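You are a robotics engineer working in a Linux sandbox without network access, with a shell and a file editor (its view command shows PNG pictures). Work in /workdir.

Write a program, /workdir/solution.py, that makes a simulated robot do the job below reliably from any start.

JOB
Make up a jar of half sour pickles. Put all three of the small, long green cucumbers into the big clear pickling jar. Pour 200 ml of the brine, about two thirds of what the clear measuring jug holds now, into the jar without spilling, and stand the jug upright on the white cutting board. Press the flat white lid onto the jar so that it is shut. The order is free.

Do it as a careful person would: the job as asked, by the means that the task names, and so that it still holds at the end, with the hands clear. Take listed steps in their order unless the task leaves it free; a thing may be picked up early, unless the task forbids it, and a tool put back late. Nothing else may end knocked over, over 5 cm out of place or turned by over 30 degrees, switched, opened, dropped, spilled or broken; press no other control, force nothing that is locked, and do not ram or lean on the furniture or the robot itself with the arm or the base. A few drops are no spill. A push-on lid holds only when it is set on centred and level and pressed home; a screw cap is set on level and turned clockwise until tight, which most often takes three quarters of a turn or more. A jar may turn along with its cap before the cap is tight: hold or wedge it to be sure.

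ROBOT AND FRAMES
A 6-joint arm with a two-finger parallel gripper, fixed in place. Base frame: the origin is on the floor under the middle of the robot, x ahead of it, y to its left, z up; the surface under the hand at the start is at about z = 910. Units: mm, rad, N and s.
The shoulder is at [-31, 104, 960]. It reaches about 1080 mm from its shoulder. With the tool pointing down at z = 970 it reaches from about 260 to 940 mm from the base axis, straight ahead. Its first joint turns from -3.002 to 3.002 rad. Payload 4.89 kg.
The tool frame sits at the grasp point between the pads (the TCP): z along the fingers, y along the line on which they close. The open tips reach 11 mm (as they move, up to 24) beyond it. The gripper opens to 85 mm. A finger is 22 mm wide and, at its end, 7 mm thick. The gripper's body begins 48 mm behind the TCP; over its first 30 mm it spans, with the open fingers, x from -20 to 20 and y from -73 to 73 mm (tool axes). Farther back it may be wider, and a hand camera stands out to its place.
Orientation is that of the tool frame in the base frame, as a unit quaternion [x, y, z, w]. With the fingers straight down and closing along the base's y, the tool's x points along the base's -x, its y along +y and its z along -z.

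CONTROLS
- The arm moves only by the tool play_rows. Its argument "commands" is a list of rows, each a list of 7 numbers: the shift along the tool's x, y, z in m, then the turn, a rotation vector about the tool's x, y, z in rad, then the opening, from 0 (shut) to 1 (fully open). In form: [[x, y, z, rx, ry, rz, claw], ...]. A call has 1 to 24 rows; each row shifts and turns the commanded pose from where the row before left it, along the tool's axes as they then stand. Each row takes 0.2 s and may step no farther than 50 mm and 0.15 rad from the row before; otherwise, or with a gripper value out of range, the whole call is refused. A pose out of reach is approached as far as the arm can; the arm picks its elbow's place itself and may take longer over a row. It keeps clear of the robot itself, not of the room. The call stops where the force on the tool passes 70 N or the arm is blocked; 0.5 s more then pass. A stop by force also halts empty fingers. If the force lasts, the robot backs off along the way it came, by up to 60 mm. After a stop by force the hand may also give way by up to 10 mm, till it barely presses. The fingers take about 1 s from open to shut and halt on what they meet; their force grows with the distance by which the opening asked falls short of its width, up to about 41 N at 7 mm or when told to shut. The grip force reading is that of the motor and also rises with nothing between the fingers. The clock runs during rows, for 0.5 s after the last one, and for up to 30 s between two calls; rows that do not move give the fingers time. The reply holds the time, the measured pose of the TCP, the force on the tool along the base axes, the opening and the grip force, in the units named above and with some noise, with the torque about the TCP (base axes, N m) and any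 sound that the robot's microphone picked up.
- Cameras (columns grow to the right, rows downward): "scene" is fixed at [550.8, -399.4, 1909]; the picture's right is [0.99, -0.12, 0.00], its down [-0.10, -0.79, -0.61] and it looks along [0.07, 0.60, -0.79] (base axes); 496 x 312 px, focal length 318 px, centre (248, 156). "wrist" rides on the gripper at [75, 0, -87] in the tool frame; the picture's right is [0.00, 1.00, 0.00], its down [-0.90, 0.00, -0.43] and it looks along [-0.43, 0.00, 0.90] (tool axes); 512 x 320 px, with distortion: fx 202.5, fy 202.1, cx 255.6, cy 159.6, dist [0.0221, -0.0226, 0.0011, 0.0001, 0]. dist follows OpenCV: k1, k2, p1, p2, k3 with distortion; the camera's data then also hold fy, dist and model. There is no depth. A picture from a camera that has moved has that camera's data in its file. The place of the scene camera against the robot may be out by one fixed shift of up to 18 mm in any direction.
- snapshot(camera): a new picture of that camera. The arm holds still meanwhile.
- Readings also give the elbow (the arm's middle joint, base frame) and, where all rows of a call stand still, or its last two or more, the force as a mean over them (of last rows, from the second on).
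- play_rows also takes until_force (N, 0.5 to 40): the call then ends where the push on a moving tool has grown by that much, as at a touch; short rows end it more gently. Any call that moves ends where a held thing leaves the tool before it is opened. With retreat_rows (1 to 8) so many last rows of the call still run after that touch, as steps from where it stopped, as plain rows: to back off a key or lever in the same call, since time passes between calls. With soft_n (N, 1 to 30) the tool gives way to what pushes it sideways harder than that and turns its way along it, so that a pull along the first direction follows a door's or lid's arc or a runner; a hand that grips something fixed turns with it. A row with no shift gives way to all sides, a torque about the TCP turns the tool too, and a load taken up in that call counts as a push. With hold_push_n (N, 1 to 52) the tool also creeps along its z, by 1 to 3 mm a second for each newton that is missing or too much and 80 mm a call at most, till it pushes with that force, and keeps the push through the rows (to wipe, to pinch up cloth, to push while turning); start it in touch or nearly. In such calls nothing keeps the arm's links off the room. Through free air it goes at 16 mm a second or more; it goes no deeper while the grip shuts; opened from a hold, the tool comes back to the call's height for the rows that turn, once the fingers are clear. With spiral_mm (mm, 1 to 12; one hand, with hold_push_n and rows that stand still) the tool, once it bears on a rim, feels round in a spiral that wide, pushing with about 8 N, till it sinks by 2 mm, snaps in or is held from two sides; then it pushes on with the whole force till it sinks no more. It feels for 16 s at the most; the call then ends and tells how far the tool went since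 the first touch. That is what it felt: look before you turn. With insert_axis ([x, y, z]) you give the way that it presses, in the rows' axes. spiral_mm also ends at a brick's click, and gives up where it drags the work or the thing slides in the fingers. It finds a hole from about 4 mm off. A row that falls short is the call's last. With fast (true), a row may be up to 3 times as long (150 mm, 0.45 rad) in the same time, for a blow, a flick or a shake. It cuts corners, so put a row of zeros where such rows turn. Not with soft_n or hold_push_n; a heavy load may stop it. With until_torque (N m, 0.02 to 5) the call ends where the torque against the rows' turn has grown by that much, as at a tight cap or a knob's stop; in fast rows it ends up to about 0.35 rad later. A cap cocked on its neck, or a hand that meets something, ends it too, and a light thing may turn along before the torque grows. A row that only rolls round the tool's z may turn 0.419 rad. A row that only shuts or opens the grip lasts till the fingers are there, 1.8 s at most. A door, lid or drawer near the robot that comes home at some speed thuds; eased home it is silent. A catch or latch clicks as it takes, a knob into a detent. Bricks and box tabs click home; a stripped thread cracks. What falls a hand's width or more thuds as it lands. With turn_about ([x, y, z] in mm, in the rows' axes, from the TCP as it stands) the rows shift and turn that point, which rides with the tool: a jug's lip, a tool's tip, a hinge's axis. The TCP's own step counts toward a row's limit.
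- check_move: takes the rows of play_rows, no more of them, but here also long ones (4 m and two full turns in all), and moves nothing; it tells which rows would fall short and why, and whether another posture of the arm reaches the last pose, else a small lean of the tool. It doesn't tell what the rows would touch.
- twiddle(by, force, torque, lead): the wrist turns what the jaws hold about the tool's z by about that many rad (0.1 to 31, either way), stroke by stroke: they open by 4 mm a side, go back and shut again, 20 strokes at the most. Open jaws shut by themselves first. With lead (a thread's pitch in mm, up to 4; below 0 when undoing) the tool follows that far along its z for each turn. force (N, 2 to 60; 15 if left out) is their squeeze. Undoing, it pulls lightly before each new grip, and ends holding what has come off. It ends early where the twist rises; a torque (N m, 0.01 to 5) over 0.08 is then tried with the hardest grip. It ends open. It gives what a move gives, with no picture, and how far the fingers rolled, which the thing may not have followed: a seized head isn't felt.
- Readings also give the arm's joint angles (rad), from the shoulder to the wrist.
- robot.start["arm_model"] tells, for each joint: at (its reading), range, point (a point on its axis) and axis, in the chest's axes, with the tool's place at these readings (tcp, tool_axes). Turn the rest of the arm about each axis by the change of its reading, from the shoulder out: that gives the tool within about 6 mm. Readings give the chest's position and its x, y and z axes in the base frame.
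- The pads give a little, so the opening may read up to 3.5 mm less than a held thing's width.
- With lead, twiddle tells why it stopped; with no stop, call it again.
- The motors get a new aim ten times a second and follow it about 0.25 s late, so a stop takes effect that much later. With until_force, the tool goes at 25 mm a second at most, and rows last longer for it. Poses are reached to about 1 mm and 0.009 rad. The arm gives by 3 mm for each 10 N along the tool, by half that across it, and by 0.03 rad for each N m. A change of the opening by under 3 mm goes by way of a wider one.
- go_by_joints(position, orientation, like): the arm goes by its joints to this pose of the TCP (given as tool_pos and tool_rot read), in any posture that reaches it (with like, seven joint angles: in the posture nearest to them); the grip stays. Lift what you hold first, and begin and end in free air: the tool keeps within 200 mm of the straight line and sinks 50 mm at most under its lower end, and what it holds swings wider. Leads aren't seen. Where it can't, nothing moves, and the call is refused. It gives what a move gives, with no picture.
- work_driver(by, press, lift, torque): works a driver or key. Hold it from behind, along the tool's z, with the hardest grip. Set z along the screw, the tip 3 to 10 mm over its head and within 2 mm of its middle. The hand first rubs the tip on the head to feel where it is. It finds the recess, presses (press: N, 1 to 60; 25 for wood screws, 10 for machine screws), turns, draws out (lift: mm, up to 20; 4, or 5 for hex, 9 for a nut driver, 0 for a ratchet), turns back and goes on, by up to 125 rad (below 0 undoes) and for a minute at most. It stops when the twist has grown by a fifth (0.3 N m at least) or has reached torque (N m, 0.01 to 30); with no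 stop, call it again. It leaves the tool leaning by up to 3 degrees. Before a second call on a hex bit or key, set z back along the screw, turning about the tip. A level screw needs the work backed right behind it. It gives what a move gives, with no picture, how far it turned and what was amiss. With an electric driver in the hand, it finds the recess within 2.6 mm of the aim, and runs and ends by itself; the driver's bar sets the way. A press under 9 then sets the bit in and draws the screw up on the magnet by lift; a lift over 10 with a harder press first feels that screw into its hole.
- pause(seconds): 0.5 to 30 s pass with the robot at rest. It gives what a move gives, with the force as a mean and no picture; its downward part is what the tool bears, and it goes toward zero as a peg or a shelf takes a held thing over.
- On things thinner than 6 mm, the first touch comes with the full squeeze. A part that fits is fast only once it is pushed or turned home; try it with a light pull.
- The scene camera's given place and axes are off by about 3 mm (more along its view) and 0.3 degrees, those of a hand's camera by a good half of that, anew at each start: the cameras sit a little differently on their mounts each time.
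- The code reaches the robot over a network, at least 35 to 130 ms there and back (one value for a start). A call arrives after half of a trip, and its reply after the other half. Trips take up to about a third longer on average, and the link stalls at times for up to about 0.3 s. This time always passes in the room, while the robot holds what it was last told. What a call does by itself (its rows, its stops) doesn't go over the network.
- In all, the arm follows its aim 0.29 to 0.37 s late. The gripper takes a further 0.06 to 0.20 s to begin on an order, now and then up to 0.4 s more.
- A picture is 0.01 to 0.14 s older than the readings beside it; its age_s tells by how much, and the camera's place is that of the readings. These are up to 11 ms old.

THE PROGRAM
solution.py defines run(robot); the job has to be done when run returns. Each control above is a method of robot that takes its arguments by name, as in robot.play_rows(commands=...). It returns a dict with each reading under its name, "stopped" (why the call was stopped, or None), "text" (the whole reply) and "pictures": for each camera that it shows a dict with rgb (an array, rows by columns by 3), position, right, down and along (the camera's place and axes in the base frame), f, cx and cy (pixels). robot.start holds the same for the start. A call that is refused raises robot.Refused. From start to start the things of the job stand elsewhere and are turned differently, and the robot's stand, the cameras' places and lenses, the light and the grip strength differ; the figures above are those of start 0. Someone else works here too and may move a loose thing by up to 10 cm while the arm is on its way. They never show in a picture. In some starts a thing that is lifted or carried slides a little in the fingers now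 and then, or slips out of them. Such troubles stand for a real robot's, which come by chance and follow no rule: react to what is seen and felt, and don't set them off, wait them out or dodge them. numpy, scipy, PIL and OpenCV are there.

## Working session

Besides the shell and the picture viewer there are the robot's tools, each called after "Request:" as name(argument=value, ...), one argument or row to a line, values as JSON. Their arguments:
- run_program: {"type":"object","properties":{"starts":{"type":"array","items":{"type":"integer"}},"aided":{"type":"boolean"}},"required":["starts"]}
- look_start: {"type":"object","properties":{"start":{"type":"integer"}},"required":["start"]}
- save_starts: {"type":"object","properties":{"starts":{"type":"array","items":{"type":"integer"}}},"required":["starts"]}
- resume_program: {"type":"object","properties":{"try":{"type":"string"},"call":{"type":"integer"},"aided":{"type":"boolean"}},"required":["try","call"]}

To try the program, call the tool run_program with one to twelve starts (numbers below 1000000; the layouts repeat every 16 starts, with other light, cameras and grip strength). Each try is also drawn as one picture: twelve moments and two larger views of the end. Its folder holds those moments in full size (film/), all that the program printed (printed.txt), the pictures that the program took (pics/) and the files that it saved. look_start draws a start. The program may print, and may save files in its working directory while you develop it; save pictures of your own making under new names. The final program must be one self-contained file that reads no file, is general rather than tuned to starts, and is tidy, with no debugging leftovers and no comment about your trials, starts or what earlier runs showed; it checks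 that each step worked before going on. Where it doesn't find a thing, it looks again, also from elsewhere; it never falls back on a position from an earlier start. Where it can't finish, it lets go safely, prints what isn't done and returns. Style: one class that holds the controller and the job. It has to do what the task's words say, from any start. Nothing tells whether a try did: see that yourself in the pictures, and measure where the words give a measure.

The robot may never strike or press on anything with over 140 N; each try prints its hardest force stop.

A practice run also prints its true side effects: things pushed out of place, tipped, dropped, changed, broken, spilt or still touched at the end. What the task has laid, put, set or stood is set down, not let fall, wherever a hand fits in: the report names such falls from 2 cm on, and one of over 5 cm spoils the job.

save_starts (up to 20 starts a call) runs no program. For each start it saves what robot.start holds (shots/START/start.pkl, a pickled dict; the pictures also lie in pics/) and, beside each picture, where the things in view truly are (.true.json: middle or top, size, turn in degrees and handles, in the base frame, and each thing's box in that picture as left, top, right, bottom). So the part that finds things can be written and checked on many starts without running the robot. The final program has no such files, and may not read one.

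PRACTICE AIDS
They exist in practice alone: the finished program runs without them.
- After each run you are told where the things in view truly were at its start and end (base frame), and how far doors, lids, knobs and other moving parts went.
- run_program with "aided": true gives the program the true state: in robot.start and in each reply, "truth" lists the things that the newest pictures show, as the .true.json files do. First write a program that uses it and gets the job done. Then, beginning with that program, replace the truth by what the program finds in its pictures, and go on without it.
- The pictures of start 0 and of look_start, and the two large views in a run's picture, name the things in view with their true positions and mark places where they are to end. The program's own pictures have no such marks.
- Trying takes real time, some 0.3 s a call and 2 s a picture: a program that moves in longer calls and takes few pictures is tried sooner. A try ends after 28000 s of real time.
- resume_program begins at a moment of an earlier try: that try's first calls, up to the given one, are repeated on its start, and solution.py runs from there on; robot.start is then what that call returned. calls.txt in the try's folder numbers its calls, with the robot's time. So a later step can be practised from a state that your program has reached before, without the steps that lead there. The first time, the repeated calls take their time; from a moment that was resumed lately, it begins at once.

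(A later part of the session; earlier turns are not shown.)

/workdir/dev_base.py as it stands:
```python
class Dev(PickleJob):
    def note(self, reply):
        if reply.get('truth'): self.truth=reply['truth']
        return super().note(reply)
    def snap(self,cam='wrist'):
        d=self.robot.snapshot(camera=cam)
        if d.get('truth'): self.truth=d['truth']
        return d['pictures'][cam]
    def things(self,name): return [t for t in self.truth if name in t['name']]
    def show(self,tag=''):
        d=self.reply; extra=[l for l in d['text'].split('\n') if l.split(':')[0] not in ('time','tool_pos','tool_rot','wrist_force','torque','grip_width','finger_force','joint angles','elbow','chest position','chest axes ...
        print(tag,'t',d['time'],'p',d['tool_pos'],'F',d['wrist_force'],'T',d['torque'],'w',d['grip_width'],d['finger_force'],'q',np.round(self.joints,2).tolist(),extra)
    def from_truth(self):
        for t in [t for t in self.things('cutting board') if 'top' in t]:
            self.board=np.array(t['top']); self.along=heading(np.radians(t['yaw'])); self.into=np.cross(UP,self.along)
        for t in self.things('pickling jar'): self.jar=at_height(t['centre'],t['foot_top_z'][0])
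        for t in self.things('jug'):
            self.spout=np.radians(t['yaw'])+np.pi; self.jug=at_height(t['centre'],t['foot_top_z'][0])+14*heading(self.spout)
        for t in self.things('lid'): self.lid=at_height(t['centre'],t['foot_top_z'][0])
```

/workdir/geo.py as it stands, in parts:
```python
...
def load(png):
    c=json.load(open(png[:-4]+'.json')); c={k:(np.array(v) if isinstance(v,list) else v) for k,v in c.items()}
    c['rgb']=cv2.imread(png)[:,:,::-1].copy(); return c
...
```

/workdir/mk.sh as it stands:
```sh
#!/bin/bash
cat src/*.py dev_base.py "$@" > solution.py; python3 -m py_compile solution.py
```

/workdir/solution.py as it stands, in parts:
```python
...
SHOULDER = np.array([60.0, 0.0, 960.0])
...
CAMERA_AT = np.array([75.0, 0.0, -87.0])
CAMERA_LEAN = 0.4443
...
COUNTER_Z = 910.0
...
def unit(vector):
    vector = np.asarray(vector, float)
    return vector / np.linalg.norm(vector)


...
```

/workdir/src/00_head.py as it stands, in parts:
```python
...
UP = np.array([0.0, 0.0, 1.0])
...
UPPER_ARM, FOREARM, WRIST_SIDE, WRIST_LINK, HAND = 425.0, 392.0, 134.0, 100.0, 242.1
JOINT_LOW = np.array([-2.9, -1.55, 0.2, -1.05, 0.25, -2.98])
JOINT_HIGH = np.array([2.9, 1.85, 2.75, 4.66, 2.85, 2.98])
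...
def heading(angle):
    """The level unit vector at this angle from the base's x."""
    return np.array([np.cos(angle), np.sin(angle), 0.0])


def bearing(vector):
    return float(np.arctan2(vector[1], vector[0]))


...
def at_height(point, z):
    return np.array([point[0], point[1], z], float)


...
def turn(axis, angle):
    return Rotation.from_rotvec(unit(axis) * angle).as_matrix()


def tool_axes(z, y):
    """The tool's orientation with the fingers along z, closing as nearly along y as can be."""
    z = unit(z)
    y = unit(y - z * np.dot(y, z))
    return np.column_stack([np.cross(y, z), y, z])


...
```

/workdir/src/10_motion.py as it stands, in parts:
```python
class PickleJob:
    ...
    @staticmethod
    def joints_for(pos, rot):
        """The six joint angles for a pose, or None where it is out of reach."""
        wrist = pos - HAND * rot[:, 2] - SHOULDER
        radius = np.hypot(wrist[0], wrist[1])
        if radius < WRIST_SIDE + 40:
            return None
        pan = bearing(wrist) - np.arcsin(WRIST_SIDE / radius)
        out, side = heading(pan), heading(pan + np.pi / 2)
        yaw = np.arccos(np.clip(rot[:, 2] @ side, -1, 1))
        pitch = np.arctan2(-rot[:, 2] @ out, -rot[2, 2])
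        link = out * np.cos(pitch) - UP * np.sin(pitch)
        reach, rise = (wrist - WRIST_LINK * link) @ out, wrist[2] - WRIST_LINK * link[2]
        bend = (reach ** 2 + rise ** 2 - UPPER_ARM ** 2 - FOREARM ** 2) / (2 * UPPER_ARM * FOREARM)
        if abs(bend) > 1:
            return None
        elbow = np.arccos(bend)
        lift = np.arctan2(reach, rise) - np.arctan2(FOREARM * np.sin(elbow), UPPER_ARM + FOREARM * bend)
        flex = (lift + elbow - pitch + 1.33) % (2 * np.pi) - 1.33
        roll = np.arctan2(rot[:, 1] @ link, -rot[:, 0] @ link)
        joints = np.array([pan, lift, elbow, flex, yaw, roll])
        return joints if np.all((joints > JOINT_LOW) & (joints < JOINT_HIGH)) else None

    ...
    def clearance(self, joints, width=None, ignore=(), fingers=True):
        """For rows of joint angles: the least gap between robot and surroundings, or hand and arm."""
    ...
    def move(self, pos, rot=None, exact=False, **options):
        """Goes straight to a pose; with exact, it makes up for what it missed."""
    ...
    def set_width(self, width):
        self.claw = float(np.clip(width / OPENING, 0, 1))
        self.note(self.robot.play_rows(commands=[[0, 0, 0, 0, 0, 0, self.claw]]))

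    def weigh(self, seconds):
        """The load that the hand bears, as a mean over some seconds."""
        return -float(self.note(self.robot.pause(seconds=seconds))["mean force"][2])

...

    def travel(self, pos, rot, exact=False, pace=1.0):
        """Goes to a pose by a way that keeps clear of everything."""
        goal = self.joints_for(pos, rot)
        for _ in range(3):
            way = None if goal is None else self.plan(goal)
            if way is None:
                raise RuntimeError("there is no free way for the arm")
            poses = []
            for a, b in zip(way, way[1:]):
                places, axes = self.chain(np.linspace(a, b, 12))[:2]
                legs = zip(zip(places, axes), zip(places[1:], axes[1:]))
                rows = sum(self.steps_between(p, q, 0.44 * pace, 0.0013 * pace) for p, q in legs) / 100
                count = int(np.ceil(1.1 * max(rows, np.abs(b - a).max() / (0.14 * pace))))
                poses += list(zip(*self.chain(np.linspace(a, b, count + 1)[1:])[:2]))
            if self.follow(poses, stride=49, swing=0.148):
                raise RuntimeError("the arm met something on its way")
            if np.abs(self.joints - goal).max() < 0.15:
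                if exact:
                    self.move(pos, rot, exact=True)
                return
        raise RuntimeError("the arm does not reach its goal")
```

Request:
resume_program(
  try="013_start9",
  call=41,
  aided=true,
)

```text
start 9: the program crashed; ended at 70 s after 3 calls; force stops 0; side effects: none; picture: runs/014_start9/film.png
truly, at the start (base frame, mm): pickling cucumber middle [475.0, 602.0, 935.0], turned -129.0 degrees; pickling jar middle [633.0, 293.0, 1005.0], turned 6.0 degrees; pickling cucumber middle [356.0, 654.0, 934.0], turned 150.0 degrees; pickling cucumber middle [412.0, 503.0, 934.0], turned 94.0 degrees; measuring jug middle [906.0, 94.0, 982.0], turned 125.0 degrees; cutting board top [466.0, 593.0, 920.0], turned -45.0 degrees
truly, at the end (base frame, mm): pickling cucumber middle [475.0, 602.0, 935.0], turned -129.0 degrees; pickling jar middle [633.0, 293.0, 1005.0], turned 6.0 degrees; pickling cucumber middle [356.0, 654.0, 934.0], turned 150.0 degrees; pickling cucumber middle [412.0, 503.0, 934.0], turned 94.0 degrees; measuring jug middle [906.0, 94.0, 982.0], turned 125.0 degrees; cutting board top [466.0, 593.0, 920.0], turned -45.0 degrees; jar lid middle [654.0, 145.0, 921.0], turned 14.0 degrees
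truly, parts that move: bowl cupboard drawer slides from 0 (shut) to 475 (open) mm: 0 at the start, 0 to 0 on the way, 0 at the end
lid in tool [ 1.05134764 -7.26838702 72.29021523]
[[-inf, -1.0], [-inf, -0.8], [-inf, -0.6], [-4.8, -0.4], [14.1, -0.2], [43.2, -0.0], [85.3, 0.2], [87.4, 0.4], [88.6, 0.6], [92.2, 0.8], [-inf, 1.0], [-inf, 1.2], [-inf, 1.4], [93.7, 1.6], [92.4, 1.8], [-inf, 2.0], [-inf, 2.2], [-inf, 2.4]]
Traceback (most recent call last):
  File "solution.py", line 341, in run
    s.travel(*pose(az,.2,-80,120),exact=True); s.show('view'); s.snap(); print(lidt())
    ~~~~~~~~^^^^^^^^^^^^^^^^^^^^^^^^^^^^^^^^^
  File "solution.py", line 301, in travel
    raise RuntimeError("the arm met something on its way")
RuntimeError: the arm met something on its way
```

```bash
cd /workdir; cat runs/014_start9/calls.txt | tail -4; cat > e8.py <<'EOF'
def run(robot):
    s=Dev(robot); s.claw=0; s.snap(); s.from_truth(); V=s.into
    def rep(tag):
        s.snap(); t=s.things('lid')[0]; print(tag,s.reply['time'],s.width,s.reply['finger_force'],t['tilt'],(s.rot.T@(t['centre']-s.pos)).round(1),s.reply['stopped'])
    rep('start')
    for k in range(2): s.weigh(5); rep('wait')
    for k in range(4): s.move(s.pos+28*UP,stride=10); rep('up')
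    for k in range(4): s.move(s.pos+40*V,stride=20); rep('in')
    for k in range(2): s.weigh(5); rep('wait')
    for k in range(3): s.move(s.pos,turn(s.rot[:,0],-.3*np.sign(s.rot[2,1]))@s.rot if False else turn(np.cross(UP,s.rot[:,2]),.3)@s.rot,swing=.08); rep('pitch')
    for k in range(2): s.weigh(5); rep('wait')
EOF
./mk.sh e8.py
```

```text
41 65.3 s pause
42 65.4 s snapshot
43 67.4 s play_rows
44 69.5 s play_rows
```

Request:
resume_program(
  try="013_start9",
  call=41,
  aided=true,
)

```text
start 9: the program ran to its end; ended at 116 s after 36 calls; force stops 0; side effects: jar/cap is still touched; picture: runs/015_start9/film.png
truly, at the start (base frame, mm): pickling cucumber middle [475.0, 602.0, 935.0], turned -129.0 degrees; pickling jar middle [633.0, 293.0, 1005.0], turned 6.0 degrees; pickling cucumber middle [356.0, 654.0, 934.0], turned 150.0 degrees; pickling cucumber middle [412.0, 503.0, 934.0], turned 94.0 degrees; measuring jug middle [906.0, 94.0, 982.0], turned 125.0 degrees; cutting board top [466.0, 593.0, 920.0], turned -45.0 degrees
truly, at the end (base frame, mm): pickling cucumber middle [475.0, 602.0, 935.0], turned -129.0 degrees; pickling jar middle [633.0, 293.0, 1005.0], turned 6.0 degrees; pickling cucumber middle [356.0, 654.0, 934.0], turned 150.0 degrees; pickling cucumber middle [412.0, 503.0, 934.0], turned 94.0 degrees; measuring jug middle [906.0, 94.0, 982.0], turned 125.0 degrees; cutting board top [466.0, 593.0, 920.0], turned -45.0 degrees; jar lid middle [667.0, -26.0, 975.0], turned -26.0 degrees; bowl cupboard drawer middle [802.0, -11.0, 786.0], slid to 0.0 (shut 0.0, open 475.0); blender cord middle [1083.0, -94.0, 925.0]
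truly, parts that move: bowl cupboard drawer slides from 0 (shut) to 475 (open) mm: 0 at the start, 0 to 0 on the way, 0 at the end
start 65.3 11.9 35.8 2 [ 0.8 -1.3 71.3] None
wait 71.2 11.9 35.5 2 [ 0.8 -1.3 71.3] None
wait 76.9 11.9 35.7 2 [ 0.8 -1.3 71.3] None
up 78.4 12.6 35.8 19 [  0.  -19.4  69.3] None
up 79.9 12.6 35.5 19 [  0.7 -19.2  69.4] None
up 81.3 12.6 35.9 19 [  0.3 -19.7  69.7] None
up 82.8 12.6 36.0 19 [  0.5 -19.2  69.8] None
in 84.1 12.6 35.8 19 [  0.3 -19.1  69.7] None
in 85.4 12.6 35.6 19 [  0.5 -19.   69.3] None
in 86.6 12.6 35.3 19 [  1.  -18.9  69.3] None
in 87.9 12.6 36.1 19 [  0.9 -19.3  69.5] None
wait 93.6 12.6 35.5 19 [  0.9 -19.4  69.9] None
wait 99.4 12.6 35.8 19 [  0.9 -19.4  69.9] None
pitch 101.0 12.6 35.5 36 [  0.  -18.7  69.4] None
pitch 102.8 12.6 36.2 54 [  0.2 -18.9  69.6] None
pitch 104.5 12.6 36.0 71 [  0.5 -19.3  69.3] None
wait 110.2 12.6 35.9 71 [  0.7 -19.1  69.6] None
wait 115.9 12.6 36.0 71 [  0.7 -19.1  69.6] None
```

```bash
cd /workdir; cat >> dev_base.py <<'EOF'
    def dev_pick_lid(s,bite=14):
        V=s.into; U=s.along; edge=-434
        R=tool_axes(-UP,-U)
        s.set_width(70); s.travel(at_height(s.board+555*U-280*V,1130),R); s.snap(); s.from_truth()
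        s.move(s.lid+80*V+60*UP,R,exact=True); s.move(s.lid+80*V+19*UP,R,exact=True)
        want=s.lid+V*((s.board-s.lid)@V+edge+14)
        s.move(want+62.8*V+19*UP,R,stride=6); s.move(s.pos+10*V); s.move(s.pos+90*UP-50*V); s.snap(); s.from_truth()
        d=turn(UP,.35)@V
        R=tool_axes(d,UP); P=s.lid+6*UP-d*(62.5+23-bite)
        s.set_width(36); s.travel(P-60*d,R,exact=True); s.move(P,R,stride=8,exact=True); s.set_width(0); s.lid=None
    def rep(s,tag):
        s.snap(); t=s.things('lid')[0]; print(tag,s.reply['time'],s.width,s.reply['finger_force'],t['tilt'],(s.rot.T@(t['centre']-s.pos)).round(1),s.reply['stopped'] or '',flush=True)
EOF
cat > e8.py <<'EOF'
def run(robot):
    s=Dev(robot); s.from_truth(); V=s.into
    s.dev_pick_lid(14); s.rep('start')
    for k in range(3): s.move(s.pos+36*UP,stride=10); s.rep('up')
    for k in range(2): s.move(s.pos+70*V-40*s.along,stride=20); s.rep('in')
    s.weigh(10); s.rep('wait')
    for k in range(2): s.move(s.pos+50*UP,turn(np.cross(UP,s.rot[:,2]),.4)@s.rot,swing=.1); s.rep('pitch')
    for k in range(2): s.move(s.pos+100*UP*(-1)**k); s.rep('fast')
EOF
./mk.sh e8.py
```

```text
(no output)
```

Request:
run_program(
  starts=[0,3,9,25],
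  aided=true,
)

```text
start 0: the program ran to its end; ended at 56 s after 42 calls; force stops 0; side effects: jar/cap is still touched; picture: runs/016_start0/film.png
truly, at the start (base frame, mm): pickling cucumber middle [475.0, 602.0, 935.0], turned -129.0 degrees; pickling jar middle [791.0, 315.0, 1005.0], turned 65.0 degrees; pickling cucumber middle [410.0, 728.0, 934.0], turned 11.0 degrees; pickling cucumber middle [526.0, 477.0, 934.0], turned 40.0 degrees; measuring jug middle [929.0, 50.0, 982.0], turned 109.0 degrees; cutting board top [466.0, 593.0, 920.0], turned -45.0 degrees
truly, at the end (base frame, mm): pickling cucumber middle [475.0, 602.0, 935.0], turned -129.0 degrees; pickling jar middle [791.0, 315.0, 1005.0], turned 65.0 degrees; pickling cucumber middle [410.0, 728.0, 934.0], turned 11.0 degrees; pickling cucumber middle [526.0, 477.0, 934.0], turned 40.0 degrees; measuring jug middle [929.0, 50.0, 982.0], turned 109.0 degrees; cutting board top [466.0, 593.0, 920.0], turned -45.0 degrees; jar lid middle [596.0, 36.0, 1074.0], turned -39.0 degrees; bowl cupboard drawer middle [802.0, -11.0, 786.0], slid to 0.0 (shut 0.0, open 475.0)
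truly, parts that move: bowl cupboard drawer slides from 0 (shut) to 475 (open) mm: 0 at the start, 0 to 0 on the way, 0 at the end
start 32.2 12.0 41.1 0 [ 0.1 -0.6 71.6] 
up 33.7 11.8 40.5 1 [ 0.3 -1.2 71.5] 
up 35.2 11.8 40.9 1 [ 0.4 -1.2 71.5] 
up 36.7 11.8 40.9 1 [ 0.4 -1.5 71.6] 
in 38.4 11.8 40.9 1 [ 0.9 -1.2 71.4] 
in 40.1 11.8 41.2 1 [ 0.6 -1.6 71.4] 
wait 50.7 11.8 40.7 2 [ 0.2 -1.6 70.8] 
pitch 52.2 12.1 40.6 24 [ 0.2 -1.2 70.7] 
pitch 53.8 12.1 40.8 47 [ 0.2 -1.3 71.2] 
fast 55.1 12.1 41.1 47 [ 0.3 -1.8 71.3] 
fast 56.4 12.1 40.9 47 [ 0.1 -2.1 70.7]

start 3: the program ran to its end; ended at 56 s after 42 calls; force stops 0; side effects: jar/cap is still touched; picture: runs/016_start3/film.png
truly, at the start (base frame, mm): pickling cucumber middle [546.0, 672.0, 935.0], turned -129.0 degrees; pickling jar middle [756.0, 390.0, 1005.0], turned 144.0 degrees; pickling cucumber middle [415.0, 727.0, 934.0], turned -15.0 degrees; pickling cucumber middle [573.0, 472.0, 934.0], turned -95.0 degrees; measuring jug middle [839.0, 177.0, 982.0], turned 165.0 degrees; cutting board top [536.0, 664.0, 920.0], turned -45.0 degrees
truly, at the end (base frame, mm): pickling cucumber middle [546.0, 672.0, 935.0], turned -129.0 degrees; pickling jar middle [756.0, 390.0, 1005.0], turned 144.0 degrees; pickling cucumber middle [415.0, 727.0, 934.0], turned -15.0 degrees; pickling cucumber middle [573.0, 472.0, 934.0], turned -95.0 degrees; measuring jug middle [839.0, 177.0, 982.0], turned 165.0 degrees; cutting board top [536.0, 664.0, 920.0], turned -45.0 degrees; jar lid middle [663.0, 94.0, 1059.0], turned -34.0 degrees; bowl cupboard drawer middle [873.0, 60.0, 786.0], slid to 0.0 (shut 0.0, open 475.0)
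truly, parts that move: bowl cupboard drawer slides from 0 (shut) to 475 (open) mm: 0 at the start, 0 to 0 on the way, 0 at the end
start 31.0 12.1 27.9 0 [ 0.8  0.1 71.2] 
up 32.6 12.5 16.1 17 [  1.4 -17.2  70.2] 
up 34.1 12.5 27.0 17 [  1.4 -17.3  70.3] 
up 35.7 12.5 28.1 17 [  1.2 -16.9  70.5] 
in 37.5 12.5 27.5 17 [  0.9 -17.2  70.1] 
in 39.3 12.5 27.9 17 [  0.8 -16.9  70.6] 
wait 49.9 12.5 27.5 17 [  1.7 -16.9  70.2] 
pitch 51.7 12.5 27.4 40 [  1.1 -17.5  70.7] 
pitch 53.2 12.5 27.6 63 [  1.8 -16.5  70. ] 
fast 54.6 12.5 27.4 63 [  0.6 -17.4  70.3] 
fast 56.0 12.5 27.1 63 [  1.5 -17.3  69.6]

start 9: the program ran to its end; ended at 59 s after 42 calls; force stops 0; side effects: jar/cap is still touched; picture: runs/016_start9/film.png
truly, at the start (base frame, mm): pickling cucumber middle [475.0, 602.0, 935.0], turned -129.0 degrees; pickling jar middle [633.0, 293.0, 1005.0], turned 6.0 degrees; pickling cucumber middle [356.0, 654.0, 934.0], turned 150.0 degrees; pickling cucumber middle [412.0, 503.0, 934.0], turned 94.0 degrees; measuring jug middle [906.0, 94.0, 982.0], turned 125.0 degrees; cutting board top [466.0, 593.0, 920.0], turned -45.0 degrees
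truly, at the end (base frame, mm): pickling cucumber middle [475.0, 602.0, 935.0], turned -129.0 degrees; pickling jar middle [633.0, 293.0, 1005.0], turned 6.0 degrees; pickling cucumber middle [356.0, 654.0, 934.0], turned 150.0 degrees; pickling cucumber middle [412.0, 503.0, 934.0], turned 94.0 degrees; measuring jug middle [906.0, 94.0, 982.0], turned 125.0 degrees; cutting board top [466.0, 593.0, 920.0], turned -45.0 degrees; jar lid middle [599.0, 33.0, 1072.0], turned -39.0 degrees; bowl cupboard drawer middle [802.0, -11.0, 786.0], slid to 0.0 (shut 0.0, open 475.0)
truly, parts that move: bowl cupboard drawer slides from 0 (shut) to 475 (open) mm: 0 at the start, 0 to 0 on the way, 0 at the end
start 32.4 12.1 35.8 0 [ 0.4 -0.2 70.6] 
up 34.0 12.1 35.7 0 [ 0.4 -0.  71.4] 
up 35.7 12.1 35.6 0 [ 0.2 -0.  70.6] 
up 37.4 12.1 36.6 0 [ 0.8  0.2 71. ] 
in 39.3 12.1 35.8 0 [ 0.9 -0.7 70.9] 
in 41.1 12.1 35.4 0 [ 0.4 -0.6 71.1] 
wait 51.9 12.1 35.8 1 [ 0.6 -0.7 71.4] 
pitch 53.8 12.1 36.5 23 [ 0.  -0.6 70.3] 
pitch 55.4 12.1 35.2 46 [ 0.7 -0.2 70.9] 
fast 56.9 12.1 35.4 46 [ 1.  -0.6 69.8] 
fast 58.4 12.1 35.9 47 [ 0.2 -1.4 70.3]

start 25: the program ran to its end; ended at 55 s after 42 calls; force stops 0; side effects: jar/cap is still touched; picture: runs/016_start25/film.png
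truly, at the start (base frame, mm): pickling cucumber middle [475.0, 602.0, 935.0], turned -129.0 degrees; pickling jar middle [633.0, 293.0, 1005.0], turned 6.0 degrees; pickling cucumber middle [356.0, 654.0, 934.0], turned 150.0 degrees; pickling cucumber middle [412.0, 503.0, 934.0], turned 94.0 degrees; measuring jug middle [906.0, 94.0, 982.0], turned 125.0 degrees; cutting board top [466.0, 593.0, 920.0], turned -45.0 degrees
truly, at the end (base frame, mm): pickling cucumber middle [475.0, 602.0, 935.0], turned -129.0 degrees; pickling jar middle [633.0, 293.0, 1005.0], turned 6.0 degrees; pickling cucumber middle [356.0, 654.0, 934.0], turned 150.0 degrees; pickling cucumber middle [412.0, 503.0, 934.0], turned 94.0 degrees; measuring jug middle [906.0, 94.0, 982.0], turned 125.0 degrees; cutting board top [466.0, 593.0, 920.0], turned -45.0 degrees; jar lid middle [598.0, 37.0, 1071.0], turned -39.0 degrees; bowl cupboard drawer middle [802.0, -11.0, 786.0], slid to 0.0 (shut 0.0, open 475.0); blender plug middle [880.0, -300.0, 1060.0], turned -135.0 degrees
truly, parts that move: bowl cupboard drawer slides from 0 (shut) to 475 (open) mm: 0 at the start, 0 to 0 on the way, 0 at the end
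start 30.1 11.8 29.5 0 [-0.3  0.  71.8] 
up 31.6 11.8 28.8 0 [-0.1 -0.5 71.9] 
up 33.2 11.8 28.8 0 [-0.7 -0.1 71.7] 
up 34.7 11.8 28.6 0 [-0.4  0.  71.9] 
in 36.4 11.8 28.9 0 [-1.2 -0.1 72. ] 
in 38.2 11.8 28.8 1 [-0.7 -0.4 72. ] 
wait 48.8 11.7 28.8 1 [-0.6 -0.5 72.3] 
pitch 50.4 11.9 28.4 24 [-0.5 -1.  71.9] 
pitch 51.9 11.9 28.2 47 [-0.5 -1.1 72. ] 
fast 53.2 11.9 28.5 47 [ 0.  -0.7 72.1] 
fast 54.6 11.9 28.9 47 [-0.1 -1.4 72.2]
```

```bash
cd /workdir; cat > e7.py <<'EOF'
def run(robot):
    s=Dev(robot); s.from_truth(); V=s.into; U=s.along
    s.dev_pick_lid(24); s.rep('start')
    lidt=lambda:[(t['centre'],t['tilt']) for t in s.things('lid')+s.things('pickling jar')]
    s.move(s.pos+12*UP+5*V,stride=8); s.move(s.pos+100*UP+50*V,stride=15); s.rep('up')
    s.move(at_height(s.pos+60*V-60*U,1200),stride=25); s.show()
    for k in range(3):
        s.move(s.pos+20*V,turn(UP,-.45)@s.rot,swing=.08); s.show('yaw'); s.rep('')
    t=s.things('lid')[0]; c=s.rot.T@(t['centre']-s.pos); up=np.sign(s.rot[2,1]); tl=np.arcsin(-c[1]*up/55)
    top=s.jar+190*UP; az=bearing(s.rot[:,2])
    def pose(az,g,dx,dz):
        d=heading(az); g=g-tl; z=d*np.cos(g)-UP*np.sin(g); R=tool_axes(z,up*UP)
        far=c+np.array([0,up*(3.5*np.cos(tl)-57.5*np.sin(tl)),57.5*np.cos(tl)+3.5*np.sin(tl)])
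        return top+d*(57.5+dx)+dz*UP-R@far,R
    s.move(*pose(az,.22,-80,120),exact=True,swing=.08); s.show('view'); s.snap(); print(lidt())
    s.move(*pose(az,.22,6,25),exact=True); s.snap(); print(lidt())
    s.move(*pose(az,.22,6,-6),until_force=2,stride=2); s.show('down'); s.snap(); print(lidt(), pose(az,.22,6,0)[0])
    s.move(s.pos+1.5*UP); s.move(s.pos-12*heading(az),until_force=2,stride=1); s.show('back'); s.snap(); print(lidt())
    s.set_width(18); s.show('open'); s.snap(); print(lidt())
    s.move(s.pos-40*heading(az),stride=3); s.show('out'); s.snap(); print(lidt())
    s.move(s.pos-40*heading(az)); s.set_width(0); s.snap()
    s.move(s.pos+130*UP); s.move(top+24*UP-23*s.rot[:,2]+90*UP); s.snap(); print(lidt())
EOF
./mk.sh e7.py
```

```text
(no output)
```

Request:
run_program(
  starts=[0],
  aided=true,
)

```text
start 0: the program ran to its end; ended at 68 s after 56 calls; force stops 0; side effects: none; picture: runs/017_start0/film.png
truly, at the start (base frame, mm): pickling cucumber middle [475.0, 602.0, 935.0], turned -129.0 degrees; pickling jar middle [791.0, 315.0, 1005.0], turned 65.0 degrees; pickling cucumber middle [410.0, 728.0, 934.0], turned 11.0 degrees; pickling cucumber middle [526.0, 477.0, 934.0], turned 40.0 degrees; measuring jug middle [929.0, 50.0, 982.0], turned 109.0 degrees; cutting board top [466.0, 593.0, 920.0], turned -45.0 degrees
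truly, at the end (base frame, mm): pickling jar middle [791.0, 315.0, 1005.0], turned 65.0 degrees; pickling cucumber middle [526.0, 477.0, 934.0], turned 40.0 degrees; measuring jug middle [929.0, 50.0, 982.0], turned 109.0 degrees; jar lid middle [791.0, 315.0, 1099.0], turned -123.0 degrees; toaster lever middle [910.0, 541.0, 1020.0], slid to -0.0 (shut 0.0, open 48.0); toaster middle [937.0, 572.0, 990.0], turned -41.0 degrees; nearly spent towel roll middle [1033.0, 366.0, 932.0], turned -37.0 degrees; seed catalog middle [1108.0, 478.0, 1062.0], turned -48.0 degrees; box flap middle [891.0, 700.0, 1146.0], turned to -0.0 degrees (shut 0.0, open 150.0); garden flyer middle [1113.0, 477.0, 1065.0]; market flyer middle [1122.0, 462.0, 1066.0]; toaster plug middle [1037.0, 639.0, 1117.0], turned -45.0 degrees
truly, parts that move: bowl cupboard drawer slides from 0 (shut) to 475 (open) mm: 0 at the start, 0 to 0 on the way, 0 at the end; toaster lever slides from 0 (shut) to 48 (open) mm: -0 at the start, -0 to -0 on the way, -0 at the end; box flap turns from 0 (shut) to 150 (open) degrees: -0 at the start, -0 to -0 on the way, -0 at the end; browning dial turns from 0 (shut) to 250 (open) degrees: 0 at the start, 0 to 0 on the way, 0 at the end
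start 31.2 11.7 40.7 0 [ 0.6 -0.7 62. ] 
up 34.5 11.7 40.9 1 [ 0.6 -1.3 61.2] 
 t 36.8 p [577.8, -30.0, 1201.8] F [0.1, 0.3, 0.0] T [-0.01, 0.01, -0.03] w 11.7 41.1 q [-0.82, 0.18, 1.58, 0.2, 0.38, -1.57] []
yaw t 38.7 p [591.8, -16.4, 1199.7] F [0.5, 0.7, 0.0] T [-0.03, 0.0, -0.08] w 11.7 40.9 q [-0.82, -0.06, 1.85, 0.24, -0.08, -1.55] []
 38.7 11.7 40.9 1 [ 0.2 -0.9 60.8] 
yaw t 40.6 p [604.6, -2.3, 1200.7] F [-0.4, 0.7, -0.6] T [0.02, 0.07, -0.04] w 11.7 40.8 q [-0.63, -0.24, 2.0, 0.2, -0.71, -1.57] []
 40.6 11.7 40.8 1 [ 0.2 -1.  61.1] 
yaw t 42.5 p [619.5, 11.5, 1200.3] F [-0.2, 0.1, -0.8] T [0.02, 0.06, 0.01] w 11.7 40.7 q [-0.22, -0.2, 1.97, 0.21, -1.57, -1.58] []
 42.5 11.7 40.7 1 [ 0.7 -1.6 60.8] 
view t 47.0 p [655.8, 343.6, 1241.9] F [0.0, -0.3, -0.3] T [0.0, 0.04, 0.02] w 11.7 40.9 q [0.57, 0.37, 1.13, -0.34, -2.35, -1.39] []
[([714.0, 331.0, 1229.0], 12), ([791.0, 315.0, 1005.0], 0)]
[([798.0, 313.0, 1134.0], 13), ([791.0, 315.0, 1005.0], 0)]
down t 54.1 p [739.5, 324.8, 1120.1] F [0.4, -0.5, 1.0] T [-0.02, -0.12, 0.03] w 11.7 40.3 q [0.47, 0.51, 1.24, -0.06, -2.25, -1.42] ["stopped in row 16: the force on the tool changed by as much as was asked; the commanded pose now lies on the row's line, as far along as the tool got"]
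[([798.0, 312.0, 1107.0], 12), ([791.0, 315.0, 1005.0], 0)] [ 739.3449087   325.74970628 1122.24011292]
back t 57.5 p [732.1, 326.3, 1122.3] F [0.3, -0.3, 1.6] T [-0.01, -0.22, 0.02] w 11.7 40.7 q [0.48, 0.5, 1.25, -0.07, -2.25, -1.42] ["stopped in row 10: the force on the tool changed by as much as was asked; the commanded pose now lies on the row's line, as far along as the tool got"]
[([791.0, 313.0, 1109.0], 12), ([791.0, 315.0, 1005.0], 0)]
open t 59.2 p [731.9, 326.4, 1121.9] F [-0.6, -0.2, 2.8] T [-0.05, -0.03, -0.02] w 18.6 0.1 q [0.48, 0.5, 1.25, -0.06, -2.25, -1.42] ['mean force: [0.16, 0.11, 2.49]']
[([791.0, 314.0, 1108.0], 12), ([791.0, 315.0, 1005.0], 0)]
out t 62.7 p [693.7, 333.9, 1121.2] F [0.4, -0.3, -0.8] T [0.02, 0.0, -0.01] w 18.6 0.0 q [0.52, 0.44, 1.34, -0.04, -2.3, -1.4] []
[([791.0, 315.0, 1099.0], 0), ([791.0, 315.0, 1005.0], 0)]
[([791.0, 315.0, 1099.0], 0), ([791.0, 315.0, 1005.0], 0)]
```

```bash
cd /workdir; sed -i 's/JOINT_LOW = np.array(\[-2.9, -1.55, 0.2, -1.05, 0.25, -2.98\])/JOINT_LOW = np.array([-2.9, -1.55, 0.2, -1.05, -2.85, -2.98])/' src/00_head.py; cat > e9.py <<'EOF'
def run(robot):
    s=Dev(robot); s.claw=0; s.board=np.array([466,593,920.]); s.along=heading(-np.pi/4); s.into=heading(np.pi/4); s.jar=np.array([791,315,910.]); s.jug=np.array([934,37,910.]); s.spout=-1.24
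    lidt=lambda:[(t['centre'],t['tilt'],t['foot_top_z']) for t in s.things('lid')+s.things('pickling jar')]
    top=s.jar+195*UP; d=heading(.35); z=d*np.sin(.4)-UP*np.cos(.4); R=tool_axes(z,np.cross(UP,d))
    s.move(s.pos-60*s.rot[:,2])
    s.travel(top-24*z+60*UP,R,exact=True); s.show(); s.snap(); s.move(top-24*z-10*UP,until_force=3,stride=3); s.show('touch'); s.snap(); print(lidt())
    for f in (8,8,8,8,8,8):
        s.move(s.pos-10*UP,until_force=f,stride=1); s.show('press'); s.snap(); print(lidt())
    s.move(top+90*UP); s.snap(); print(lidt())
EOF
./mk.sh e9.py
```

```text
(no output)
```

Request:
resume_program(
  try="017_start0",
  call=55,
  aided=true,
)

```text
start 0: the program ran to its end; ended at 98 s after 23 calls; force stops 0; side effects: none; picture: runs/018_start0/film.png
truly, at the start (base frame, mm): pickling cucumber middle [475.0, 602.0, 935.0], turned -129.0 degrees; pickling jar middle [791.0, 315.0, 1005.0], turned 65.0 degrees; pickling cucumber middle [410.0, 728.0, 934.0], turned 11.0 degrees; pickling cucumber middle [526.0, 477.0, 934.0], turned 40.0 degrees; measuring jug middle [929.0, 50.0, 982.0], turned 109.0 degrees; cutting board top [466.0, 593.0, 920.0], turned -45.0 degrees
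truly, at the end (base frame, mm): pickling cucumber middle [475.0, 602.0, 935.0], turned -129.0 degrees; pickling jar middle [791.0, 315.0, 1005.0], turned 65.0 degrees; pickling cucumber middle [410.0, 728.0, 934.0], turned 11.0 degrees; measuring jug middle [929.0, 50.0, 982.0], turned 109.0 degrees; jar lid middle [791.0, 315.0, 1099.0], turned -124.0 degrees; cancel button middle [865.0, 489.0, 987.0], slid to -0.0 (shut 0.0, open 2.0); browning dial middle [861.0, 486.0, 948.0], turned to 0.0 degrees (shut 0.0, open 250.0); toaster lever middle [910.0, 541.0, 1020.0], slid to -0.0 (shut 0.0, open 48.0); toaster middle [937.0, 572.0, 990.0], turned -41.0 degrees; nearly spent towel roll middle [1033.0, 366.0, 932.0], turned -37.0 degrees; seed catalog middle [1108.0, 478.0, 1062.0], turned -48.0 degrees; garden flyer middle [1113.0, 477.0, 1065.0]; market flyer middle [1122.0, 462.0, 1066.0]; box flap middle [891.0, 700.0, 1146.0], turned to -0.0 degrees (shut 0.0, open 150.0); lime middle [813.0, 626.0, 933.0], turned -35.0 degrees; toaster plug middle [1037.0, 639.0, 1117.0], turned -45.0 degrees
truly, parts that move: bowl cupboard drawer slides from 0 (shut) to 475 (open) mm: 0 at the start, 0 to 0 on the way, 0 at the end; browning dial turns from 0 (shut) to 250 (open) degrees: 0 at the start, 0 to 0 on the way, 0 at the end; toaster lever slides from 0 (shut) to 48 (open) mm: -0 at the start, -0 to -0 on the way, -0 at the end; box flap turns from 0 (shut) to 150 (open) degrees: -0 at the start, -0 to -0 on the way, -0 at the end; cancel button slides from 0 (shut) to 2 (open) mm: -0 at the start, -0 to -0 on the way, -0 at the end
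 lies on the row's line, as far along as the tool got"]
[([791.0, 315.0, 1099.0], 0, [1093.0, 1105.0]), ([791.0, 315.0, 1005.0], 0, [910.0, 1100.0])]
press t 86.4 p [782.6, 311.0, 1130.8] F [0.0, 0.2, 2.6] T [-0.02, 0.01, 0.03] w 0.0 30.4 q [0.22, 0.48, 1.15, 2.02, 1.52, -0.12] ["stopped in row 6: the force on the tool changed by as much as was asked; the commanded pose now lies on the row's line, as far along as the tool got"]
[([791.0, 315.0, 1099.0], 0, [1093.0, 1105.0]), ([791.0, 315.0, 1005.0], 0, [910.0, 1100.0])]
press t 88.4 p [782.2, 310.7, 1130.8] F [-0.1, -0.7, 1.6] T [0.01, -0.02, 0.02] w 0.0 30.9 q [0.22, 0.48, 1.16, 2.03, 1.52, -0.12] ["stopped in row 7: the force on the tool changed by as much as was asked; the commanded pose now lies on the row's line, as far along as the tool got"]
[([791.0, 315.0, 1099.0], 0, [1093.0, 1105.0]), ([791.0, 315.0, 1005.0], 0, [910.0, 1100.0])]
press t 90.7 p [782.3, 310.5, 1130.8] F [0.2, -0.2, 2.1] T [0.01, -0.06, 0.0] w 0.0 31.0 q [0.22, 0.47, 1.16, 2.04, 1.52, -0.12] ["stopped in row 8: the force on the tool changed by as much as was asked; the commanded pose now lies on the row's line, as far along as the tool got"]
[([791.0, 315.0, 1099.0], 0, [1093.0, 1105.0]), ([791.0, 315.0, 1005.0], 0, [910.0, 1100.0])]
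press t 92.7 p [782.3, 310.3, 1130.8] F [0.3, 0.9, 2.2] T [-0.02, -0.02, 0.03] w 0.0 31.0 q [0.22, 0.48, 1.16, 2.04, 1.52, -0.12] ["stopped in row 7: the force on the tool changed by as much as was asked; the commanded pose now lies on the row's line, as far along as the tool got"]
[([791.0, 315.0, 1099.0], 0, [1093.0, 1105.0]), ([791.0, 315.0, 1005.0], 0, [910.0, 1100.0])]
press t 94.6 p [783.1, 310.6, 1130.8] F [0.2, 0.4, 1.9] T [0.0, 0.04, 0.0] w 0.0 31.1 q [0.22, 0.48, 1.14, 2.02, 1.52, -0.12] ["stopped in row 7: the force on the tool changed by as much as was asked; the commanded pose now lies on the row's line, as far along as the tool got"]
[([791.0, 315.0, 1099.0], 0, [1093.0, 1105.0]), ([791.0, 315.0, 1005.0], 0, [910.0, 1100.0])]
press t 96.5 p [782.8, 310.6, 1130.7] F [-0.6, -0.2, 1.3] T [0.01, 0.02, 0.0] w 0.0 30.8 q [0.22, 0.48, 1.15, 2.03, 1.52, -0.12] ["stopped in row 6: the force on the tool changed by as much as was asked; the commanded pose now lies on the row's line, as far along as the tool got"]
[([791.0, 315.0, 1099.0], 0, [1093.0, 1105.0]), ([791.0, 315.0, 1005.0], 0, [910.0, 1100.0])]
[([791.0, 315.0, 1099.0], 0, [1093.0, 1105.0]), ([791.0, 315.0, 1005.0], 0, [910.0, 1100.0])]
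```

```bash
cd /workdir; cat > e9.py <<'EOF'
def run(robot):
    s=Dev(robot); s.claw=0
    lidt=lambda:[(t['centre'],t['tilt']) for t in s.things('lid')+s.things('pickling jar')]
    for f in (15,22,30,40,50):
        s.note(robot.play_rows(commands=[[0,0,0,0,0,0,0]]*10,hold_push_n=f,insert_axis=[float(v) for v in -s.rot[2]])); s.show('press %d'%f); s.snap(); print(lidt())
    s.move(s.pos+60*UP); s.snap(); print(lidt())
EOF
./mk.sh e9.py; grep -n "" runs/018_start0/calls.txt | tail -4
```

```text
75:75 96.5 s play_rows
76:76 96.5 s snapshot
77:77 97.6 s play_rows
78:78 97.6 s snapshot
```

Request:
resume_program(
  try="018_start0",
  call=75,
  aided=true,
)

```text
start 0: the program ran to its end; ended at 112 s after 12 calls; force stops 0; side effects: none; picture: runs/019_start0/film.png
truly, at the start (base frame, mm): pickling cucumber middle [475.0, 602.0, 935.0], turned -129.0 degrees; pickling jar middle [791.0, 315.0, 1005.0], turned 65.0 degrees; pickling cucumber middle [410.0, 728.0, 934.0], turned 11.0 degrees; pickling cucumber middle [526.0, 477.0, 934.0], turned 40.0 degrees; measuring jug middle [929.0, 50.0, 982.0], turned 109.0 degrees; cutting board top [466.0, 593.0, 920.0], turned -45.0 degrees
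truly, at the end (base frame, mm): pickling cucumber middle [475.0, 602.0, 935.0], turned -129.0 degrees; pickling jar middle [791.0, 315.0, 1005.0], turned 65.0 degrees; pickling cucumber middle [410.0, 728.0, 934.0], turned 11.0 degrees; measuring jug middle [929.0, 50.0, 982.0], turned 109.0 degrees; cutting board top [466.0, 593.0, 920.0], turned -45.0 degrees; jar lid middle [791.0, 315.0, 1097.0], turned -124.0 degrees; cancel button middle [865.0, 489.0, 987.0], slid to -0.0 (shut 0.0, open 2.0); toaster lever middle [910.0, 541.0, 1020.0], slid to -0.0 (shut 0.0, open 48.0); nearly spent towel roll middle [1033.0, 366.0, 932.0], turned -37.0 degrees; toaster middle [937.0, 572.0, 990.0], turned -41.0 degrees; seed catalog middle [1108.0, 478.0, 1062.0], turned -48.0 degrees; garden flyer middle [1113.0, 477.0, 1065.0]; market flyer middle [1122.0, 462.0, 1066.0]; lime middle [813.0, 626.0, 933.0], turned -35.0 degrees; box flap middle [891.0, 700.0, 1146.0], turned to -0.0 degrees (shut 0.0, open 150.0); vacuum sealer carton middle [1145.0, 418.0, 984.0], turned -45.0 degrees
truly, parts that move: toaster lever slides from 0 (shut) to 48 (open) mm: -0 at the start, -0 to -0 on the way, -0 at the end; box flap turns from 0 (shut) to 150 (open) degrees: -0 at the start, -0 to -0 on the way, -0 at the end; cancel button slides from 0 (shut) to 2 (open) mm: -0 at the start, -0 to -0 on the way, -0 at the end
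press 15 t 99.5 p [782.5, 310.5, 1129.1] F [-0.5, -1.3, 14.3] T [-0.04, 0.02, 0.03] w 0.0 30.6 q [0.22, 0.48, 1.16, 2.04, 1.52, -0.12] ['mean force: [-0.43, -0.27, 12.6]', 'heard: snap']
[([791.0, 315.0, 1097.0], 0), ([791.0, 315.0, 1005.0], 0)]
press 22 t 102.5 p [782.3, 310.5, 1129.0] F [-1.3, -1.7, 22.7] T [-0.08, 0.07, 0.0] w 0.0 30.7 q [0.22, 0.48, 1.16, 2.04, 1.52, -0.12] ['mean force: [-1.03, -1.32, 21.09]']
[([791.0, 315.0, 1097.0], 0), ([791.0, 315.0, 1005.0], 0)]
press 30 t 105.2 p [782.2, 310.5, 1128.9] F [-1.9, -1.1, 30.8] T [-0.07, 0.06, 0.0] w 0.0 30.5 q [0.22, 0.48, 1.17, 2.06, 1.52, -0.12] ['mean force: [-1.13, -1.17, 29.0]']
[([791.0, 315.0, 1097.0], 0), ([791.0, 315.0, 1005.0], 0)]
press 40 t 107.9 p [782.0, 310.4, 1128.8] F [0.7, -0.6, 39.1] T [-0.03, -0.03, -0.04] w 0.0 30.6 q [0.22, 0.47, 1.18, 2.07, 1.52, -0.12] ['mean force: [0.03, -0.54, 38.79]']
[([791.0, 315.0, 1097.0], 0), ([791.0, 315.0, 1005.0], 0)]
press 50 t 110.6 p [782.0, 310.2, 1128.9] F [1.3, -0.1, 50.2] T [-0.01, 0.01, 0.0] w 0.0 30.5 q [0.22, 0.47, 1.19, 2.08, 1.52, -0.12] ['mean force: [1.04, 0.24, 48.64]']
[([791.0, 315.0, 1097.0], 0), ([791.0, 315.0, 1005.0], 0)]
[([791.0, 315.0, 1097.0], 0), ([791.0, 315.0, 1005.0], 0)]
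```

```bash
cd /workdir; python3 - <<'EOF'
import re
p='src/10_motion.py'; s=open(p).read()
s=s.replace('''    def joints_for(pos, rot):
        """The six joint angles for a pose, or None where it is out of reach."""''','''    def joints_for(pos, rot, hand=1):
        """The six joint angles for a pose, or None. hand (1 or -1) picks the wrist's posture."""''')
s=s.replace('''        yaw = np.arccos(np.clip(rot[:, 2] @ side, -1, 1))
        pitch = np.arctan2(-rot[:, 2] @ out, -rot[2, 2])''','''        yaw = hand * np.arccos(np.clip(rot[:, 2] @ side, -1, 1))
        pitch = np.arctan2(-hand * rot[:, 2] @ out, -hand * rot[2, 2])''')
open(p,'w').write(s)
EOF
cat > src/20_look.py <<'EOF'
    # ------------------------------------------------------------------ looking

    def picture(self):
        return self.robot.snapshot(camera="wrist")["pictures"]["wrist"]

    @staticmethod
    def aimed(eye, point, top):
        """The tool's pose with the camera at eye and point clear above the fingers in its picture."""
        sight = unit(point - eye)
        top = unit(top - sight * np.dot(top, sight))
        lean = CAMERA_LEAN - 0.2
        z = sight * np.cos(lean) + top * np.sin(lean)
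        rot = tool_axes(z, np.cross(z, top))
        return eye - rot @ CAMERA_AT, rot

    def look_at(self, point, distance, others=()):
        """A picture of a point from about this far, as steep as can be and unlike the other pictures."""
        choices = []
        taken = [unit(other["position"] - point) for other in others]
        sights = [UP] + [UP * np.cos(lean) + heading(angle) * np.sin(lean)
                         for lean in (0.2, 0.4, 0.6, 0.8) for angle in np.arange(12) * np.pi / 6]
        for sight, angle in itertools.product(sights, np.arange(12) * np.pi / 6):
            pose = self.aimed(point + distance * sight, point, heading(angle))
            joints = self.joints_for(*pose)
            if joints is not None and joints[4] > 0.4 and all(sight @ other < np.cos(0.27) for other in taken):
                choices.append((np.arccos(sight[2]) + 0.15 * np.linalg.norm(joints - self.joints), joints))
        for _, joints in sorted(choices, key=lambda choice: choice[0]):
            if self.clearance(joints)[0] > 35:
                self.travel(joints)
                return self.picture()
        raise RuntimeError("there is no place to look from")

    def overview(self):
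        """Pictures of the whole counter from high above its front."""
        pictures = []
        for angle in (1.05, 0.65, 0.25, -0.1):
            eye = at_height(SHOULDER + 480 * heading(angle), 1400)
            pose = self.aimed(eye, at_height(SHOULDER + 720 * heading(angle), COUNTER_Z), -heading(angle))
            self.travel(self.joints_for(*pose))
            pictures.append(self.picture())
        return pictures

EOF
python3 - <<'EOF'
p='/workdir/src/10_motion.py'; s=open(p).read()
s=s.replace('''    def travel(self, pos, rot, exact=False, pace=1.0):
        """Goes to a pose by a way that keeps clear of everything."""
        goal = self.joints_for(pos, rot)
''','''    def travel(self, goal, exact=False, pace=1.0):
        """Goes to these joint angles by a way that keeps clear of everything."""
''').replace('''                    self.move(pos, rot, exact=True)
''','''                    self.move(*poses[-1], exact=True)
''')
open(p,'w').write(s)
EOF
cat > e10.py <<'EOF'
def run(robot):
    import pickle
    s=Dev(robot); truth=s.truth
    data={'over':s.overview()}
    s.from_truth(); s.snap(); s.from_truth()
    def tr(): 
        s.snap('scene'); s.from_truth(); return dict(jar=s.jar,jug=s.jug,spout=s.spout,lid=s.lid,board=s.board,cuc=s.things('cucumber'))
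    data['t0']=tr()
    for name,h,d in (('jug',145,230),('jar',190,220)):
        v=[]
        for k in range(3): v.append(s.look_at(getattr(s,name)+h*UP,d,v))
        data[name]=v
    data['board']=[s.look_at(s.board,330)]
    data['lid']=[s.look_at(at_height(s.board+555*s.along-360*s.into,910),260)]
    s.snap(); data['t1']=tr()
    pickle.dump(data,open('data.pkl','wb'))
EOF
./mk.sh e10.py; cat > mock.py <<'EOF'
"""A kinematic stand-in for the robot, to check plans offline."""
import numpy as np, pickle, json
from scipy.spatial.transform import Rotation
class Mock:
    class Refused(Exception): pass
    def __init__(s,J,i):
        s.J=J; s.start=pickle.load(open(f'shots/{i}/start.pkl','rb')); s.start['truth']=json.load(open(f'shots/{i}/pics/000_scene.true.json'))['things']
        s.p=np.array(s.start['tool_pos']); s.R=Rotation.from_quat(s.start['tool_rot']).as_matrix(); s.q=np.delete(s.start['joint angles'],2); s.t=0; s.w=85
    def reply(s):
        return {'tool_pos':s.p,'tool_rot':Rotation.from_matrix(s.R).as_quat(),'joint angles':np.insert(s.q,2,0),'grip_width':s.w,'finger_force':0,'stopped':None,'time':s.t,'text':'','mean force':[0,0,0],'wrist_force':[0,0,0],'torque':[0,0,0]}
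    def play_rows(s,commands,**k):
        for r in commands:
            assert np.linalg.norm(r[:3])<=.05 and np.linalg.norm(r[3:6])<=.15
            s.p=s.p+s.R@r[:3]*1000; s.R=s.R@Rotation.from_rotvec(r[3:6]).as_matrix(); s.t+=.2; s.w=r[6]*85
            qs=[q for q in (s.J.joints_for(s.p,s.R,h) for h in (1,-1)) if q is not None]
            if qs: s.q=min(qs,key=lambda q:np.abs(q-s.q).max())
        s.t+=.7; return s.reply()
    def pause(s,seconds): s.t+=seconds; return s.reply()
    def snapshot(s,camera):
        return {'pictures':{camera:{'position':s.p+s.R@[75,0,-87]}}}
EOF
python3 -c "
import solution as S, mock, time, numpy as np
for i in range(16):
    t=time.time(); m=mock.Mock(S.PickleJob,i); S.run(m); import pickle; d=pickle.load(open('data.pkl','rb'))
    print(i,round(m.t),round(time.time()-t,1),[[round(float(np.degrees(np.arccos(S.unit(v['position']-d['t0'][n]-h*S.UP)[2])))) for v in d[n]] for n,h in (('jug',145),('jar',190))])
"; rm data.pkl
```

```text
0 30 2.2 [[0, 23, 23], [0, 23, 23]]
1 29 2.5 [[0, 23, 23], [0, 23, 23]]
2 30 2.4 [[0, 23, 23], [0, 23, 23]]
3 30 2.4 [[0, 23, 23], [0, 23, 23]]
4 29 2.8 [[0, 23, 23], [0, 23, 23]]
5 29 2.2 [[0, 23, 23], [0, 23, 23]]
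6 30 2.7 [[11, 23, 23], [0, 23, 23]]
7 30 2.3 [[0, 23, 23], [0, 23, 23]]
8 30 1.8 [[0, 23, 23], [0, 23, 23]]
9 30 1.2 [[0, 23, 23], [0, 23, 23]]
10 30 1.2 [[11, 23, 23], [0, 23, 23]]
11 30 1.2 [[0, 23, 23], [0, 23, 23]]
12 30 1.2 [[0, 23, 23], [0, 23, 23]]
13 31 1.2 [[0, 23, 23], [0, 23, 23]]
14 32 1.0 [[0, 23, 23], [0, 23, 23]]
15 28 1.2 [[0, 23, 23], [0, 23, 23]]
```

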